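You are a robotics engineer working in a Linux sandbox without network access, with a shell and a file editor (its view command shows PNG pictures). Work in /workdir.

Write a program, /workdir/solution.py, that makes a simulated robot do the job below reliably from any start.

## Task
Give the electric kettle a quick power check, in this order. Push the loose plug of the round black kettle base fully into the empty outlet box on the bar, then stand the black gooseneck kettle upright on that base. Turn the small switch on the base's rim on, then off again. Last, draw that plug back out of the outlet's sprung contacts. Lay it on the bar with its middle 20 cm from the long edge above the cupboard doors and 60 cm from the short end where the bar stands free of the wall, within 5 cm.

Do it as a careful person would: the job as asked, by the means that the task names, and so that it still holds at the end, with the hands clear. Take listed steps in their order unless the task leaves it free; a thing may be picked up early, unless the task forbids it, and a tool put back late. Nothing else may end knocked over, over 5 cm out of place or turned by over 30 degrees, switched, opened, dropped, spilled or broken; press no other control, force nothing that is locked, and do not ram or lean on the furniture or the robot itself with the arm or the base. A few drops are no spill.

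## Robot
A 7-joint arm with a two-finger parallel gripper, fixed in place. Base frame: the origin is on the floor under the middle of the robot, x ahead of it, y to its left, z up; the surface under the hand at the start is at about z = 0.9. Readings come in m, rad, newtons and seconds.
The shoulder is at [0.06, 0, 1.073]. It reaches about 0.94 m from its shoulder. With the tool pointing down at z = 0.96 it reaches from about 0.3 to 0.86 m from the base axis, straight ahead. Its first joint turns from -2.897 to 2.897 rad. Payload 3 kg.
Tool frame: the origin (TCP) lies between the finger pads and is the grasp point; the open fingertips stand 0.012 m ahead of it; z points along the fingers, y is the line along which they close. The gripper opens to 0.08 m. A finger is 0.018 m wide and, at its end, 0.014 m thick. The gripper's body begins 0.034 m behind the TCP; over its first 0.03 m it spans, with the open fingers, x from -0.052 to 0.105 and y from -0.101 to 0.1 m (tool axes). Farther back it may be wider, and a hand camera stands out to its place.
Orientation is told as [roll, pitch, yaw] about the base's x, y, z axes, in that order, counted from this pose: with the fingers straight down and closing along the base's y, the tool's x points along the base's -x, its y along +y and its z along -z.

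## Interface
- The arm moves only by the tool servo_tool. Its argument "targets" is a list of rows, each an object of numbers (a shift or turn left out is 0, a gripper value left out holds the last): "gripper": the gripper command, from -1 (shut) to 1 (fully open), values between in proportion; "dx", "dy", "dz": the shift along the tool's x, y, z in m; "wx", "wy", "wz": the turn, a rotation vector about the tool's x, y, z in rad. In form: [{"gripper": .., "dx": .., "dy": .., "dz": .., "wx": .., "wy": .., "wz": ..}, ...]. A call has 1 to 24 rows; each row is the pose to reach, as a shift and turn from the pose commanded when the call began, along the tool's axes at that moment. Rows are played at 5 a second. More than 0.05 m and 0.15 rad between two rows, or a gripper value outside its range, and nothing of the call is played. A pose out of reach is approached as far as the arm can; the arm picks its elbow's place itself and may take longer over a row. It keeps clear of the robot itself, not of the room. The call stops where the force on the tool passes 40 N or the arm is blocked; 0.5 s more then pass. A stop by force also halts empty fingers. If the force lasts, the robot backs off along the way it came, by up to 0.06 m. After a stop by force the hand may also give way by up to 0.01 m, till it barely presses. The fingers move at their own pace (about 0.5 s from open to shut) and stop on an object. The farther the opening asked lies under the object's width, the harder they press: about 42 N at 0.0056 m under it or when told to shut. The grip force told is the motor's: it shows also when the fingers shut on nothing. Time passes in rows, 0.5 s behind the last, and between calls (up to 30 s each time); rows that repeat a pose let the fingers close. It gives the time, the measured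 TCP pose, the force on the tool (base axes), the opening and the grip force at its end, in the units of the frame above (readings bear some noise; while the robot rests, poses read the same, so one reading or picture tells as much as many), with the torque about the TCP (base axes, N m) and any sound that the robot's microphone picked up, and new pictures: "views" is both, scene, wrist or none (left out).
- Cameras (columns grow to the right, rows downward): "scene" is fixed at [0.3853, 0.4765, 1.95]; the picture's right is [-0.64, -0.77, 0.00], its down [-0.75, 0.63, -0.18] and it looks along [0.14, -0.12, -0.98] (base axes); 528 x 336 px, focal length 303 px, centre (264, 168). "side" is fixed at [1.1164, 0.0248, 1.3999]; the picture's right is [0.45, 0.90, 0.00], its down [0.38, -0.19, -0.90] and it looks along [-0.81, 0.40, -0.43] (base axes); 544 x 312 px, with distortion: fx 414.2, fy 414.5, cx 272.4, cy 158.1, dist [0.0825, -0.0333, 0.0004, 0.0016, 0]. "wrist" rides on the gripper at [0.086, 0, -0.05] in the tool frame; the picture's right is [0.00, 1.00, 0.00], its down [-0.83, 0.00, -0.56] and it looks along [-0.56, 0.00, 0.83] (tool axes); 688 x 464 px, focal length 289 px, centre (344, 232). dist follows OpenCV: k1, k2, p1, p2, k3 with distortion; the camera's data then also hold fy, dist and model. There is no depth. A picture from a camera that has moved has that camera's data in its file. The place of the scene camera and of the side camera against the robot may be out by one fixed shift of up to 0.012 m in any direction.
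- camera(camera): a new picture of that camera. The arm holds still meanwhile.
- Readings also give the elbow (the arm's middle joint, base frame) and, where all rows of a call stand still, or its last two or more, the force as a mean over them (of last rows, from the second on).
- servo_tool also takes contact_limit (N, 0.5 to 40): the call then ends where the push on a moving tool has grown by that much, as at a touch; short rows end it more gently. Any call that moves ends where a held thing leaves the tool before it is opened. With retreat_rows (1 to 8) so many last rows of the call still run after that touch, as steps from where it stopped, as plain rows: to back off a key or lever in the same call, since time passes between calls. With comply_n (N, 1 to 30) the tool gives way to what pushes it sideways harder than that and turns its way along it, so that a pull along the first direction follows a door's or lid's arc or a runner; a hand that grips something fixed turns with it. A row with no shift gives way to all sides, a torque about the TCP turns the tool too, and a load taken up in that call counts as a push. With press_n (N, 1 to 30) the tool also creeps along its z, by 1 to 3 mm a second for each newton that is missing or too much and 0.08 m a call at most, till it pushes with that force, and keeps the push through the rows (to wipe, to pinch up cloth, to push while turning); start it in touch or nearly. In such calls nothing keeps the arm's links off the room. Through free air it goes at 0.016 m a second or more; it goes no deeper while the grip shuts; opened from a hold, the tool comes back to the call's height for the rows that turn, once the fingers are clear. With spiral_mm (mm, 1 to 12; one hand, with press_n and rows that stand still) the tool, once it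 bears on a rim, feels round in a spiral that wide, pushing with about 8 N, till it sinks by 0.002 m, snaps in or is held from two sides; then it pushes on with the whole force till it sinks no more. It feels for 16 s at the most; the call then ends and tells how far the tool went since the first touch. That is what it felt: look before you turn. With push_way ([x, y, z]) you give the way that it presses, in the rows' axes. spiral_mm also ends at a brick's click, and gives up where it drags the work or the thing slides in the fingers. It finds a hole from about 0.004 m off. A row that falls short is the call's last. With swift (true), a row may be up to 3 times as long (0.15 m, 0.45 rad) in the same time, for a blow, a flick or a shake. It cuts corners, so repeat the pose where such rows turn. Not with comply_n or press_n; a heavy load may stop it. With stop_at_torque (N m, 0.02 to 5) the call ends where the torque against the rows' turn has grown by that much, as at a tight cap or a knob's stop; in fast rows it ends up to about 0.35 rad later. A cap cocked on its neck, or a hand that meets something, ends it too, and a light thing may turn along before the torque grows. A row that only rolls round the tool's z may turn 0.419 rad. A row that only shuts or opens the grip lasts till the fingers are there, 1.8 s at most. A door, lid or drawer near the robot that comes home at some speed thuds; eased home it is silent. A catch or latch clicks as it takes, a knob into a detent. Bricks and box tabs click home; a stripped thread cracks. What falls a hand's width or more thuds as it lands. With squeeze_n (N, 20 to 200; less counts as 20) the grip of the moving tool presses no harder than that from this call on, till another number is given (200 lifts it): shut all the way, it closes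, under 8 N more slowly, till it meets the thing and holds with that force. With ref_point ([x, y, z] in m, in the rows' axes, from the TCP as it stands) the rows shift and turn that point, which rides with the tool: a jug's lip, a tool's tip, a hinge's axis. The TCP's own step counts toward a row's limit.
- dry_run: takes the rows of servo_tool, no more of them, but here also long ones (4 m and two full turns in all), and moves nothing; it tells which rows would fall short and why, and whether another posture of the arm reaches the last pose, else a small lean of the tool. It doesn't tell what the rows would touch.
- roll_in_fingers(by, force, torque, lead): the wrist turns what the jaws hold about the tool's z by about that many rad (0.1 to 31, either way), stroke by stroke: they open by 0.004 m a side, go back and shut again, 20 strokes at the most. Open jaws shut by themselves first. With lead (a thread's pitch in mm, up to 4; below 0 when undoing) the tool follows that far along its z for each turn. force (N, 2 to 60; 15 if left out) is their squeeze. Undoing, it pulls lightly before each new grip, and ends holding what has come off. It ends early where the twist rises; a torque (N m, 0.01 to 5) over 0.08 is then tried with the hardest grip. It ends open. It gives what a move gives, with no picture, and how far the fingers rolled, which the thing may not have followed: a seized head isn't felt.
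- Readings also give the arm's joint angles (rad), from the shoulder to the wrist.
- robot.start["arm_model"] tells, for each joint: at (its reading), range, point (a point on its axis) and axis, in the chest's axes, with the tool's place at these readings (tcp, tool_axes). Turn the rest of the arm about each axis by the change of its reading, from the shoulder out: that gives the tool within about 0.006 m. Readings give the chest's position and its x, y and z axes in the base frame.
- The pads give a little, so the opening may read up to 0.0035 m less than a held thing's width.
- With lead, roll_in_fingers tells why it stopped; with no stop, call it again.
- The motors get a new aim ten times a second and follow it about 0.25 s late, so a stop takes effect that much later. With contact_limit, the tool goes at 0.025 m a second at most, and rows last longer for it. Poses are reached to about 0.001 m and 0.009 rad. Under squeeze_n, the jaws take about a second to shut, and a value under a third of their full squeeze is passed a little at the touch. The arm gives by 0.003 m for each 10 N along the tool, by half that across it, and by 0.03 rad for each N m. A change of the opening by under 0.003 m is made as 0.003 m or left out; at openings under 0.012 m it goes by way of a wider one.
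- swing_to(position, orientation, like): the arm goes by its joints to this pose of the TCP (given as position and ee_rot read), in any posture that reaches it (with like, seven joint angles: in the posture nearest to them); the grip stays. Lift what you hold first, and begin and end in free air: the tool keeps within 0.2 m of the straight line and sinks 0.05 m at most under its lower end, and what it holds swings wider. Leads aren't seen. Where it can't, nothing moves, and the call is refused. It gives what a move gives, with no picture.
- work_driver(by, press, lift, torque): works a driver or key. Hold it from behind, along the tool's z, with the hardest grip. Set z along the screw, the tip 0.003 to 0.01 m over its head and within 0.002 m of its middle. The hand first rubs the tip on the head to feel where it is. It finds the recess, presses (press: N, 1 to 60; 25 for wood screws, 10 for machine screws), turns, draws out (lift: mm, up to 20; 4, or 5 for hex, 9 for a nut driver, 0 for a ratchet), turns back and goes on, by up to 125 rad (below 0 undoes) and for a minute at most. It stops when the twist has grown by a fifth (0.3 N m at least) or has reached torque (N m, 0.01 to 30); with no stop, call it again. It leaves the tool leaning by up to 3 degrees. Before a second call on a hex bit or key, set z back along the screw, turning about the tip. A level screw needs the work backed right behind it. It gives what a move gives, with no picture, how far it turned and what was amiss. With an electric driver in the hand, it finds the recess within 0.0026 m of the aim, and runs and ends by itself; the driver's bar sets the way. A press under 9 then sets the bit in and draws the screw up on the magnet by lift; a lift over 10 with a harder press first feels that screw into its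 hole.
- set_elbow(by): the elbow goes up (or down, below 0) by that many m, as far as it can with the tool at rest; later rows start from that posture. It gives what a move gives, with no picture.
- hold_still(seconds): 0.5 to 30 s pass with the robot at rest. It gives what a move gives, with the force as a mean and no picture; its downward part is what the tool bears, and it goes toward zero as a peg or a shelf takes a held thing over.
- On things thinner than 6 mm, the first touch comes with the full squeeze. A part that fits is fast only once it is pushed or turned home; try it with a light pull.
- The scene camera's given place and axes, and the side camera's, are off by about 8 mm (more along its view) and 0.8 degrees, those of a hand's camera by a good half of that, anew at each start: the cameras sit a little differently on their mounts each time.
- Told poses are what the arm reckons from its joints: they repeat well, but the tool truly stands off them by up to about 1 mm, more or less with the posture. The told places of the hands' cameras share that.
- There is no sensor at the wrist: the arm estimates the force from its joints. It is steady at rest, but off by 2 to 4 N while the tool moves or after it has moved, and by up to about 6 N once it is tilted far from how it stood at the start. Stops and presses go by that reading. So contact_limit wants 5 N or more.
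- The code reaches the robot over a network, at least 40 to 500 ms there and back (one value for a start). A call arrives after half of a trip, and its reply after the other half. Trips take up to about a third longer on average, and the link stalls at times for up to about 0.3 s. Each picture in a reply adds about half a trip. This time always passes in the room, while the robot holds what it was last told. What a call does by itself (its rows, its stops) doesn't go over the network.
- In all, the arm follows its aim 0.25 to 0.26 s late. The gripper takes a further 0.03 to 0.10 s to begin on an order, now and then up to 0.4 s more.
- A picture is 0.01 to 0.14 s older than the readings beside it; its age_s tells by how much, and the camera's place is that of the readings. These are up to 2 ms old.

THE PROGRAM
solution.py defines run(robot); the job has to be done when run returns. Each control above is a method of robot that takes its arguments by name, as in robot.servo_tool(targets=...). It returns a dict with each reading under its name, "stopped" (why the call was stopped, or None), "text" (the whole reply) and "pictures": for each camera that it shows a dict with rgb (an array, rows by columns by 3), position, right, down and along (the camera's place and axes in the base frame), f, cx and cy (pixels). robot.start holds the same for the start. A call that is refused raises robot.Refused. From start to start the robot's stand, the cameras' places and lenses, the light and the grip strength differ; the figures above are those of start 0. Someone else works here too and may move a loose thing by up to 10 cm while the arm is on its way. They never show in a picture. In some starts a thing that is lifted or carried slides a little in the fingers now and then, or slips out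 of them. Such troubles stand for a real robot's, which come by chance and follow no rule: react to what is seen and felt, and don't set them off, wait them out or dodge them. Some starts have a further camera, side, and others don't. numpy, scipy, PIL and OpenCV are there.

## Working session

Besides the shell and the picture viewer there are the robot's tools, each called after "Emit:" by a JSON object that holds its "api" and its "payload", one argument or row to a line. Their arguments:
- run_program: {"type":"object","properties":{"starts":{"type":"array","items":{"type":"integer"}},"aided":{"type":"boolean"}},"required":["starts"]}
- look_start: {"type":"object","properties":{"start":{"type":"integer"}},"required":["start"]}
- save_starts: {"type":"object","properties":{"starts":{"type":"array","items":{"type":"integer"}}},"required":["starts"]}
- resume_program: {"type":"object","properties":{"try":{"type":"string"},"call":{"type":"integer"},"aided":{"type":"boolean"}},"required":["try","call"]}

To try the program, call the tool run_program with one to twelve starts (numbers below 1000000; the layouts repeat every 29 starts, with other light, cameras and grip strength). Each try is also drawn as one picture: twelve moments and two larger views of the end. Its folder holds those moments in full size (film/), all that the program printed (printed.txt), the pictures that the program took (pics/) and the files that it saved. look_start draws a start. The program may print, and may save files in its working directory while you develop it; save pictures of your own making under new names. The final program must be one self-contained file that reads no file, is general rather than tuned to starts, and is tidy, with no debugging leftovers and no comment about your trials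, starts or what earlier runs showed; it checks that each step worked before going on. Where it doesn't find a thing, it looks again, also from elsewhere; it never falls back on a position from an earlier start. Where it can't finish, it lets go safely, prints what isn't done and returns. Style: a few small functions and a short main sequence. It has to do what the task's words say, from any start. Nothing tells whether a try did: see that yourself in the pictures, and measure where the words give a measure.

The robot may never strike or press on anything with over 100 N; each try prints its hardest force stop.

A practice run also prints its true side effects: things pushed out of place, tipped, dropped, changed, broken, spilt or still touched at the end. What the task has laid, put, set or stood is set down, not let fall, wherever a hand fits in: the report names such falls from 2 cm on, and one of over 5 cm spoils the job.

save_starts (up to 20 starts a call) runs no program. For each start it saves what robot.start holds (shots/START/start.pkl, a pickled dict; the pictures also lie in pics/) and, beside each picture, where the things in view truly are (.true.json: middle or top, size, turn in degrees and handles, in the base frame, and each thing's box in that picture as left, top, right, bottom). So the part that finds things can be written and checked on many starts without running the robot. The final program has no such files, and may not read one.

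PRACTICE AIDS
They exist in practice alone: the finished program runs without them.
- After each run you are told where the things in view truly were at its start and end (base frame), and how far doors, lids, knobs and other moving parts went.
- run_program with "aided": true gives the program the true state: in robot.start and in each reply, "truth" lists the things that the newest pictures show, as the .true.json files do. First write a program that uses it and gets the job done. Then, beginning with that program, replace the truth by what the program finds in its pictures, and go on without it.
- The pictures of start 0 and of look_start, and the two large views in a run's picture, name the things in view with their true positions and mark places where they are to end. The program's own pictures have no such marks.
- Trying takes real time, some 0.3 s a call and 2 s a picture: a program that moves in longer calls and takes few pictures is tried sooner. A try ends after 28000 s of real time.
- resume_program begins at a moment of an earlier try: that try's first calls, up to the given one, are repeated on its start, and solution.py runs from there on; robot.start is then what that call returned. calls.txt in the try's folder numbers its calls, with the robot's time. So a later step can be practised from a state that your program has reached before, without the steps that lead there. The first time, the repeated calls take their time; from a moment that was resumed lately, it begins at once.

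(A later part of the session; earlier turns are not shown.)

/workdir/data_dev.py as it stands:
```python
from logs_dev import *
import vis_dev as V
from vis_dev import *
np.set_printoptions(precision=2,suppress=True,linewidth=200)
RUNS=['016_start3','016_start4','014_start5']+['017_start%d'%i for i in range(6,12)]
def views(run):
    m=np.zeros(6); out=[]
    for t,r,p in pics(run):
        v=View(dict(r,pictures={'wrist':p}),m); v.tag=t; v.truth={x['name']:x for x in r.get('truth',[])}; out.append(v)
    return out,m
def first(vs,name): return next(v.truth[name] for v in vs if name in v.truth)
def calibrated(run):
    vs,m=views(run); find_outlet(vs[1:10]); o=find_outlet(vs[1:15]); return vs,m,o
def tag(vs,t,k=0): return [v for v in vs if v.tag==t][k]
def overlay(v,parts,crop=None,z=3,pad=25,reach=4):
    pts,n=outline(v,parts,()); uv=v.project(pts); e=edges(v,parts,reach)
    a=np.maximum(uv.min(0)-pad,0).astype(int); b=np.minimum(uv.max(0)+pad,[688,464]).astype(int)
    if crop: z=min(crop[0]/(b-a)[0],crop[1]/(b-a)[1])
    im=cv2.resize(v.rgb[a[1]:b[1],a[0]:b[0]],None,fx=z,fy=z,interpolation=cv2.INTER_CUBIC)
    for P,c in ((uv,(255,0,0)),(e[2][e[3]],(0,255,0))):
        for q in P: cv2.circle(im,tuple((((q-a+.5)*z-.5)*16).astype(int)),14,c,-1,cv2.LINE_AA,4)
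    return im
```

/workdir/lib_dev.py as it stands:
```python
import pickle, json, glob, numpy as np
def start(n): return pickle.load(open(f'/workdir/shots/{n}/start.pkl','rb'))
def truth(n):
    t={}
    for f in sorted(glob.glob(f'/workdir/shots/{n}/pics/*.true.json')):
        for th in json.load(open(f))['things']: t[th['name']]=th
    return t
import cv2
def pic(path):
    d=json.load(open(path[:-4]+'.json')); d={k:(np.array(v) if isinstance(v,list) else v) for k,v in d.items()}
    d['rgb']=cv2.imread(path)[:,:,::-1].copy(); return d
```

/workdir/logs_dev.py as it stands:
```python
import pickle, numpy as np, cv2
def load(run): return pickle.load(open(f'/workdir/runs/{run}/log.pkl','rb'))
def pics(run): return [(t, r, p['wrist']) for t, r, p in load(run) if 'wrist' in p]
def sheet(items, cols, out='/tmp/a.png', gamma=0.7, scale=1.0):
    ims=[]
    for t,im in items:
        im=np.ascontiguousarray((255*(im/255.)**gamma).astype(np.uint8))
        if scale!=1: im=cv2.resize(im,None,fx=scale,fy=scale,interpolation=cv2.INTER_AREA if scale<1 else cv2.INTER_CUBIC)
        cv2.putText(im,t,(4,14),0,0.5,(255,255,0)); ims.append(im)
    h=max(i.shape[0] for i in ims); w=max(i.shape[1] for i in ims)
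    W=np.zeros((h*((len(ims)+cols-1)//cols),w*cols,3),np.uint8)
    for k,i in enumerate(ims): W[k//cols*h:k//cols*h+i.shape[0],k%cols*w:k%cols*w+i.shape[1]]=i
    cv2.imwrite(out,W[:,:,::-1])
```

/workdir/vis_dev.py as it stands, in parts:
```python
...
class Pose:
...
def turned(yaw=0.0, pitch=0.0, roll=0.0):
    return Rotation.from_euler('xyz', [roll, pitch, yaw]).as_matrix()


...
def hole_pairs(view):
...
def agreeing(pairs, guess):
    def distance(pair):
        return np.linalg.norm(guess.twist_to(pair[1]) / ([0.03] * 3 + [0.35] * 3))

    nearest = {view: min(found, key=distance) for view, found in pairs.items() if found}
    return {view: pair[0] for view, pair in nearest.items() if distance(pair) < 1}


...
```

```bash
cd /workdir; cat col_dev.py kin_dev.py; python3 -c "
from logs_dev import *
L=load('017_start6')
for t,r,p in L:
    if t in('push','on','off15','pull','down'): print(t); print(r['text']); print({k:v for k,v in r.items() if k not in('text','truth')})
" | cut -c1-400
```

```text
from kin_dev import *
def spheres(q):
    R=np.eye(3); t=np.zeros(3); P=[]; A=[]
    for i in range(7):
        P.append(R@PT[i]+t+CH); A.append(R@AX[i])
        Ri=Rot.from_rotvec(AX[i]*(q[i]-at[i])).as_matrix(); t=t+R@(PT[i]-Ri@PT[i]); R=R@Ri
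    p=R@np.array(M['tcp'])+t+CH; Rt=R@np.array(M['tool_axes']).T
    W=P[5]; f=A[4]; s=A[5]; z=A[6]; o=P[6]-W; o-=z*(o@z)
    S=[('l5',W+s*y+f*zz,r) for y,zz,r in ((0.03,0,.055),(0.082,0,.053),(0,-.22,.06),(.045,-.18,.048),(.08,-.13,.033),(.087,-.08,.036),(0,-.3,.06))]
    S+=[('l6',W,.052)]+[('l6',W+o+z*zz,.047) for zz in(-.04,0,.04,.08)]
    S+=[('el',P[3]+A[3]*y,.062) for y in(-.05,0,.05)]
    S+=[('hand',p+Rt@np.array([0,y,zz]),r) for y in np.linspace(-.08,.08,7) for zz,r in((-.056,.023),(-.09,.03))]
    S+=[('box',p+Rt@np.array([-.038,0,-.06]),.018),('cam',p+Rt@np.array([.09,0,-.052]),.018)]
    return S
def kettle_sph(c,az):
    h=np.array([np.cos(az),np.sin(az),0]); u=np.array([0,0,1.])
    return [(c+h*r+u*z,s) for r,z,s in((0,.03,.072),(0,.07,.06),(0,.115,.048),(0.025,.14,.02),(-0.025,.14,.02),(0,.168,.015),(.06,.137,.006),(.085,.142,.006),(.102,.125,.012),(.108,.105,.012),(.112,.085,.013),(.116,.05,.012))]
def clear(q,obs):
    return min((np.linalg.norm(c-o)-r-s,n) for n,c,r in spheres(q) for o,s in obs)
if __name__=='__main__':
    import re
    from cal0 import proj
    out=[]
    for f,q in (('runs/005_start0/pics/010_side.png',[0.99, 0.515, -0.557, 1.85, -1.785, 0.278, -0.855]),):
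        p=pic(f); im=cv2.resize(p['rgb'],None,fx=2,fy=2)
        for n,c,r in spheres(np.array(q)):
            uv=proj(p,np.zeros(6),c)[0]; d=(c-p['position'])@p['along']; cv2.circle(im,tuple((uv*2).astype(int)),int(2*r*p['f']/d),(255,0,0) if n=='l5' else (0,255,0))
        cv2.imwrite('/tmp/a.png',im[:,:,::-1])
from lib_dev import *
from base_dev import *
from scipy.optimize import least_squares
S=start(0); M=S['arm_model']; CH=np.array(S['chest position'])
at=np.array(M['at']); rng=np.array(M['range']); PT=np.array(M['point']); AX=np.array(M['axis']); AX/=np.linalg.norm(AX,axis=1)[:,None]
def fk(q,allp=False):
    R=np.eye(3); t=np.zeros(3); pts=[]
    for i in range(7):
        pts.append(R@PT[i]+t+CH)
        Ri=Rot.from_rotvec(AX[i]*(q[i]-at[i])).as_matrix()
        t=t+R@(PT[i]-Ri@PT[i]); R=R@Ri
    p=R@np.array(M['tcp'])+t+CH; Rt=R@np.array(M['tool_axes']).T
    return (p,Rt,np.array(pts)) if allp else (p,Rt)
def ik(p,R,q0,fix=None,w=0.0):
    def res(q):
        pp,RR=fk(q); r=np.r_[pp-p,0.3*Rot.from_matrix(RR@R.T).as_rotvec()]
        if fix: r=np.r_[r,[0.3*(q[i]-v) for i,v in fix.items()]]
        return np.r_[r,w*(q-q0)]
    s=least_squares(res,np.clip(q0,rng[:,0]+1e-3,rng[:,1]-1e-3),bounds=(rng[:,0],rng[:,1]),max_nfev=60)
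    return s.x,np.linalg.norm(s.fun[:6+(len(fix) if fix else 0)])
def tool(az,tilt):
    "camera on top; tool leans by tilt from straight down toward azimuth az"
    h=np.array([np.cos(az),np.sin(az),0]); up=np.array([0,0,1.])
    z=np.sin(tilt)*h-np.cos(tilt)*up; x=np.cos(tilt)*h+np.sin(tilt)*up
    return np.c_[x,np.cross(z,x),z]
if __name__=='__main__':
    np.set_printoptions(precision=2,suppress=True,linewidth=200)
    print(fk(np.array([0.422, 0.492, 0.068, 1.773, -0.747, 0.44, 1.091]))[0])
    r=np.random.default_rng(0)
    for a in (30,45):
      for nm,p,R in (('plug',[0.6,0.28,0.935],tool(np.pi/2,np.radians(a))),('sock',[0.70,0.34,0.962],tool(0,np.radians(90-a)))):
        print(a,nm); out=[]
        for q7 in np.r_[np.arange(-3.6,2.1,0.4),2.05]:
            seen=[]
            for k in range(8):
                q0=np.array([r.uniform(-1,1.5),r.uniform(0,1.2),r.uniform(-1.5,1.5),2,r.uniform(-2.5,2.5),r.uniform(-.3,1.2),q7])
                q,e=ik(np.array(p),R,q0,{6:q7})
                if e<1e-3 and q[1]>-0.3 and all(np.abs(q-s).max()>0.1 for s in seen):
                    seen.append(q); P=fk(q,True)[2]
                    if P[3,2]>1.1: print('  ',q,'elbow',P[3],'wrist',P[5])
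push
time: 52.6
position: [0.748, 0.3397, 0.9625]
ee_rot: [0.007, 1.042, -3.135]
force: [-5.3, -1.4, 4.0]
ft_torque: [-0.04, 0.04, -0.11]
finger_gap: 0.0358
grip_force: 31.9
joint angles: [1.098, 0.794, -0.85, 1.642, -1.499, 0.031, -0.953]
elbow: [0.2352, 0.206, 1.256]
joints allow a turn about the tool's z of: [5.411, -2.618]
chest position: [-0.0002, -0.0, 1.073]
chest axes: [[1.0, 0.0, 0.0002], [0.0, 1.0, 0.0], [-0.0002, 0.0, 1.0]]
heard: snap
stopped in row 13: the force on the tool changed by as much as was asked; the commanded pose now lies on the row's line, as far along as the tool got
{'stopped': "stopped in row 13: the force on the tool changed by as much as was asked; the commanded pose now lies on the row's line, as far along as the tool got", 'time': 52.6, 'position': [0.748, 0.3397, 0.9625], 'ee_rot': [0.007, 1.042, -3.135], 'force': [-5.3, -1.4, 4.0], 'ft_torque': [-0.04, 0.04, -0.11], 'finger_gap': 0.0358, 'grip_force': 31.9, 'joint angles': [1.098, 0.794, -0.85, 1.642, 
on
time: 116.7
position: [0.3679, 0.4248, 0.9361]
ee_rot: [0.0, -0.52, -0.002]
force: [0.0, -2.5, 7.4]
ft_torque: [0.03, 0.1, 0.02]
finger_gap: 0.0
grip_force: 22.2
joint angles: [0.831, 0.08, 0.162, 2.412, -0.949, 0.553, 1.794]
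elbow: [0.122, 0.088, 1.3809]
joints allow a turn about the tool's z of: [0.175, -5.411]
chest position: [-0.0001, -0.0001, 1.073]
chest axes: [[1.0, 0.0, 0.0001], [0.0, 1.0, 0.0001], [-0.0001, -0.0001, 1.0]]
heard: click
{'stopped': None, 'time': 116.7, 'position': [0.3679, 0.4248, 0.9361], 'ee_rot': [0.0, -0.52, -0.002], 'force': [0.0, -2.5, 7.4], 'ft_torque': [0.03, 0.1, 0.02], 'finger_gap': 0.0, 'grip_force': 22.2, 'joint angles': [0.831, 0.08, 0.162, 2.412, -0.949, 0.553, 1.794], 'elbow': [0.122, 0.088, 1.3809], "joints allow a turn about the tool's z of": [0.175, -5.411], 'chest position': [-0.0001, -0.0001, 
off15
time: 130.5
position: [0.3709, 0.4254, 0.9345]
ee_rot: [-0.002, -0.304, -0.003]
force: [0.8, -0.3, 0.4]
ft_torque: [-0.23, -0.19, -0.51]
finger_gap: 0.0256
grip_force: 31.8
joint angles: [0.759, 0.094, 0.209, 2.388, -0.534, 0.552, 1.412]
elbow: [0.128, 0.0881, 1.38]
joints allow a turn about the tool's z of: [0.698, -5.061]
chest position: [-0.0, -0.0, 1.073]
chest axes: [[1.0, 0.0, 0.0], [0.0, 1.0, 0.0], [0.0, 0.0, 1.0]]
heard: click
{'stopped': None, 'time': 130.5, 'position': [0.3709, 0.4254, 0.9345], 'ee_rot': [-0.002, -0.304, -0.003], 'force': [0.8, -0.3, 0.4], 'ft_torque': [-0.23, -0.19, -0.51], 'finger_gap': 0.0256, 'grip_force': 31.8, 'joint angles': [0.759, 0.094, 0.209, 2.388, -0.534, 0.552, 1.412], 'elbow': [0.128, 0.0881, 1.38], "joints allow a turn about the tool's z of": [0.698, -5.061], 'chest position': [-0.0, -
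pull
time: 156.1
position: [0.7187, 0.34, 0.9731]
ee_rot: [-0.001, 0.256, 3.138]
force: [1.5, -1.3, 1.1]
ft_torque: [0.06, 0.31, 0.1]
finger_gap: 0.0358
grip_force: 32.0
joint angles: [0.564, 0.579, -0.084, 1.564, -0.108, 0.777, -2.569]
elbow: [0.268, 0.123, 1.293]
joints allow a turn about the tool's z of: [5.061, -1.222]
chest position: [-0.0, -0.0, 1.073]
chest axes: [[1.0, 0.0, 0.0], [0.0, 1.0, 0.0], [0.0, 0.0, 1.0]]
heard: pop
{'stopped': None, 'time': 156.1, 'position': [0.7187, 0.34, 0.9731], 'ee_rot': [-0.001, 0.256, 3.138], 'force': [1.5, -1.3, 1.1], 'ft_torque': [0.06, 0.31, 0.1], 'finger_gap': 0.0358, 'grip_force': 32.0, 'joint angles': [0.564, 0.579, -0.084, 1.564, -0.108, 0.777, -2.569], 'elbow': [0.268, 0.123, 1.293], "joints allow a turn about the tool's z of": [5.061, -1.222], 'chest position': [-0.0, -0.0, 1
down
time: 164.5
position: [0.5299, 0.25, 0.9509]
ee_rot: [-0.004, -0.492, 1.569]
force: [0.2, -1.5, 1.0]
ft_torque: [0.35, -0.04, -0.18]
finger_gap: 0.0358
grip_force: 31.9
joint angles: [0.524, 0.08, -0.11, 2.356, 0.806, 0.653, -1.794]
elbow: [0.1571, 0.0462, 1.3811]
joints allow a turn about the tool's z of: [3.84, -1.745]
chest position: [-0.0001, -0.0, 1.073]
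chest axes: [[1.0, 0.0, 0.0001], [0.0, 1.0, 0.0], [-0.0001, 0.0, 1.0]]
stopped in row 4: the force on the tool changed by as much as was asked; the commanded pose now lies on the row's line, as far along as the tool got
{'stopped': "stopped in row 4: the force on the tool changed by as much as was asked; the commanded pose now lies on the row's line, as far along as the tool got", 'time': 164.5, 'position': [0.5299, 0.25, 0.9509], 'ee_rot': [-0.004, -0.492, 1.569], 'force': [0.2, -1.5, 1.0], 'ft_torque': [0.35, -0.04, -0.18], 'finger_gap': 0.0358, 'grip_force': 31.9, 'joint angles': [0.524, 0.08, -0.11, 2.356, 0.
```

```bash
cd /workdir; python3 -c "
from logs_dev import *
P=pics('017_start6')
print([t for t,r,p in P])
want=['plug','pre','at','front','near','back','kpre','kat','klift','kover','kback','sw','upre','over','end']
seen=set(); items=[]
for t,r,p in P:
    if t in want and t not in seen: seen.add(t); items.append((t,p['rgb']))
sheet(items,4,scale=0.6)
"
```

```text
['start', 'survey', 'survey', 'survey', 'survey', 'survey', 'sock', 'sock', 'base', 'plug', 'pre', 'at', 'lift', 'mid', 'front', 'near', 'push', 'back', 'base', 'ket', 'ket', 'kpre', 'kat', 'kgrip', 'klift', 'kover', 'kdown', 'kback', 'sw', 'sw', 'on', 'open', 'pinch', 'off6', 'off11', 'off15', 'away', 'upre', 'uat', 'pull', 'umid', 'over', 'down', 'end']
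```

View /tmp/a.png

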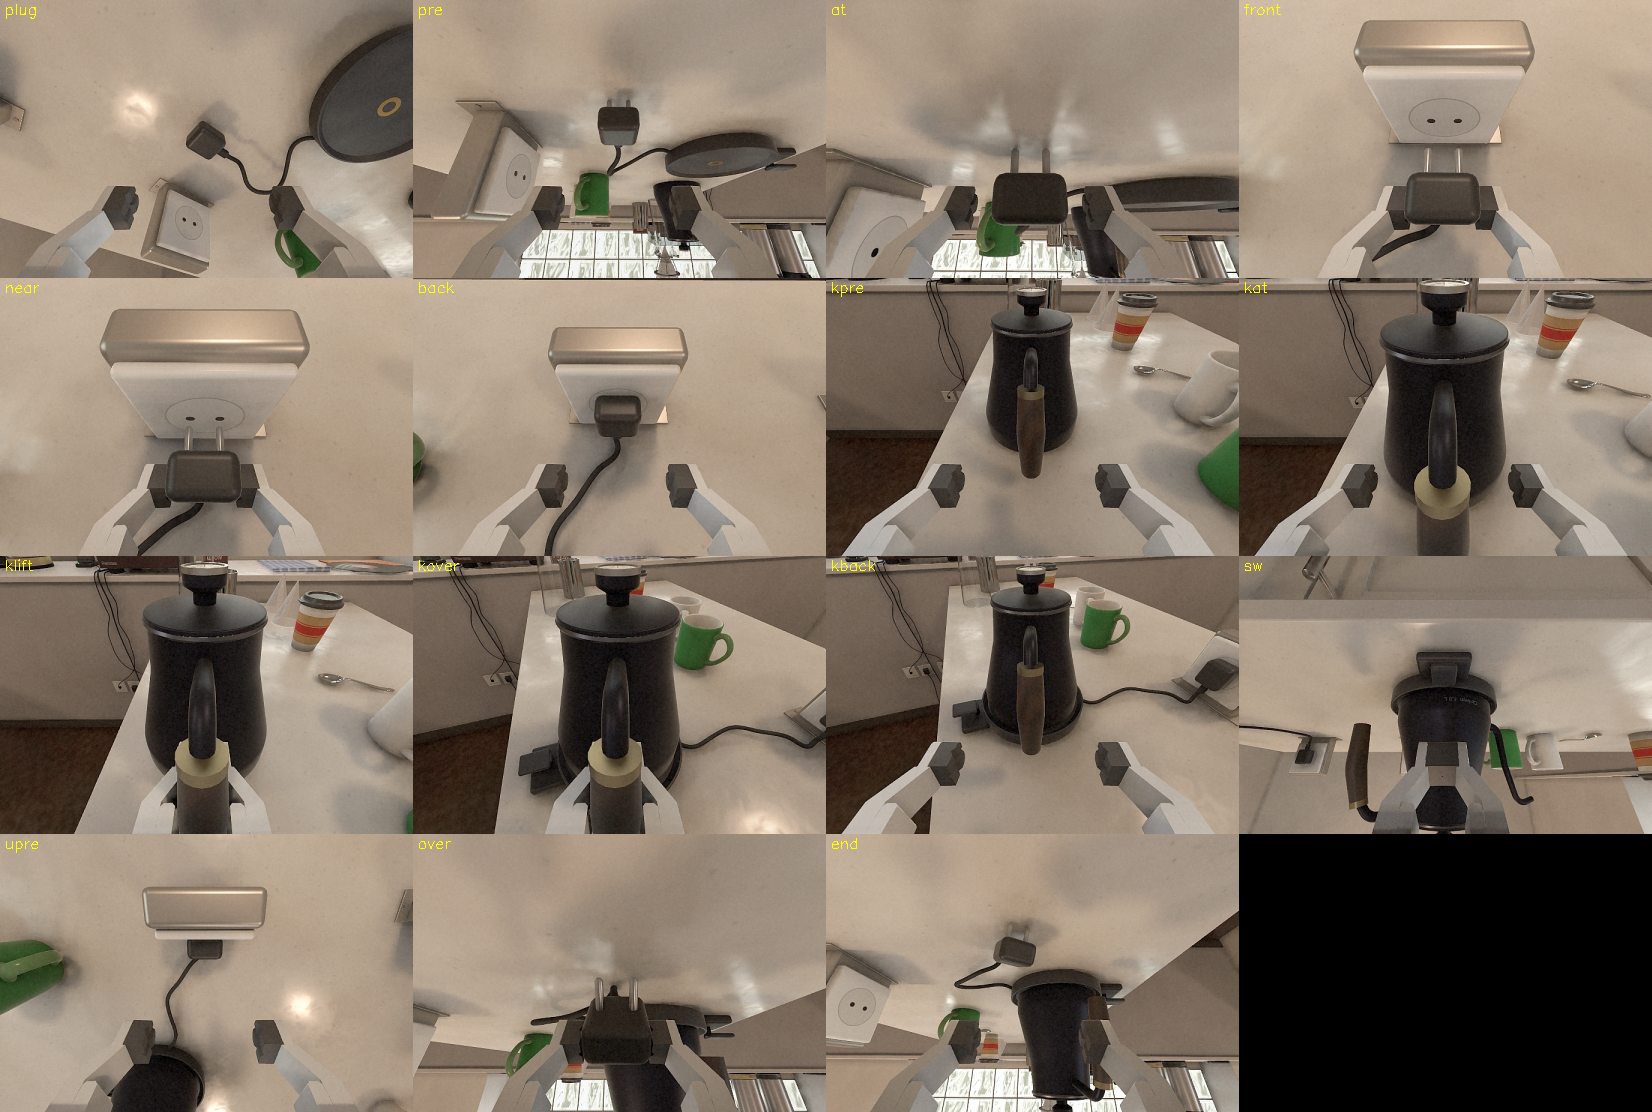

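View /workdir/start0/pics/000_scene.png

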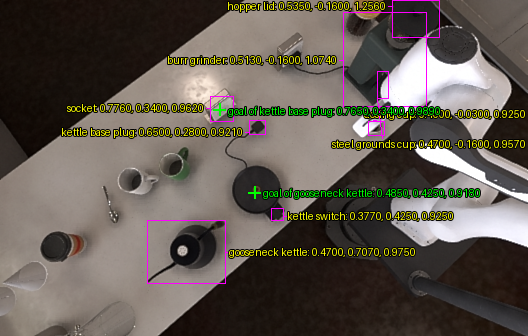

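```bash
cd /workdir; cat > /tmp/t1.py <<'EOF'
import sys; sys.path.insert(0,'/workdir')
from data_dev import *
for run in RUNS:
    vs,m=views(run)
    sv=[v for v in vs if v.tag=='survey']
    s=first(vs,'socket'); face=np.array(s['centre'])-[0.011,0,0]
    pairs={v:list(hole_pairs(v)) for v in sv}
    g=Pose(face,turned(np.pi))
    ag=agreeing(pairs,g)
    # best false candidate
    false=max([len(agreeing(pairs,p[1])) for v in sv for p in pairs[v] if np.linalg.norm(p[1].p-face)>0.05],default=0)
    print(run,[len(pairs[v]) for v in sv],[int(v in ag) for v in sv],'false',false,[ (p[1].p.round(2)) for v in sv for p in pairs[v] if np.linalg.norm(p[1].p-face)>0.05][:4])
EOF
python3 /tmp/t1.py
```

```text
016_start3 [3, 5, 1, 5, 1] [1, 1, 0, 0, 1] false 1 [array([0.27, 0.33, 0.96]), array([0.88, 0.37, 0.96]), array([ 0.39, -0.25,  0.96]), array([ 0.41, -0.06,  0.96])]
016_start4 [1, 1, 1, 3, 2] [1, 1, 1, 0, 1] false 1 [array([0.32, 0.04, 0.96]), array([0.32, 0.03, 0.96]), array([ 0.26, -0.25,  0.96]), array([0.79, 0.09, 0.96])]
014_start5 [1, 2, 3, 8, 3] [1, 1, 1, 0, 1] false 1 [array([0.56, 0.15, 0.96]), array([ 0.25, -0.11,  0.96]), array([ 0.36, -0.56,  0.96]), array([ 0.32, -0.02,  0.96])]
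017_start6 [9, 8, 10, 8, 1] [1, 1, 0, 0, 1] false 1 [array([0.28, 0.53, 0.96]), array([0.27, 0.52, 0.96]), array([0.28, 0.54, 0.96]), array([0.29, 0.56, 0.96])]
017_start7 [1, 4, 4, 7, 1] [1, 1, 1, 0, 1] false 1 [array([ 0.36, -0.01,  0.96]), array([0.7 , 0.03, 0.96]), array([0.69, 0.03, 0.96]), array([0.39, 0.02, 0.96])]
017_start8 [2, 1, 3, 9, 1] [1, 1, 1, 0, 1] false 1 [array([0.7 , 0.09, 0.96]), array([ 0.38, -0.21,  0.96]), array([ 0.68, -0.03,  0.96]), array([ 0.32, -0.01,  0.96])]
017_start9 [3, 3, 2, 1, 1] [1, 1, 0, 0, 1] false 1 [array([0.43, 1.  , 0.96]), array([0.44, 1.  , 0.96]), array([ 0.41, -0.06,  0.96]), array([0.59, 0.15, 0.96])]
017_start10 [1, 1, 1, 6, 1] [1, 1, 1, 0, 1] false 1 [array([ 0.26, -0.22,  0.96]), array([ 0.12, -0.73,  0.96]), array([ 0.58, -0.71,  0.96]), array([ 0.58, -0.72,  0.96])]
017_start11 [1, 2, 1, 4, 1] [1, 1, 1, 0, 1] false 1 [array([ 0.34, -0.05,  0.96]), array([ 0.17, -0.09,  0.96]), array([ 0.25, -0.24,  0.96]), array([0.79, 0.06, 0.96])]
```

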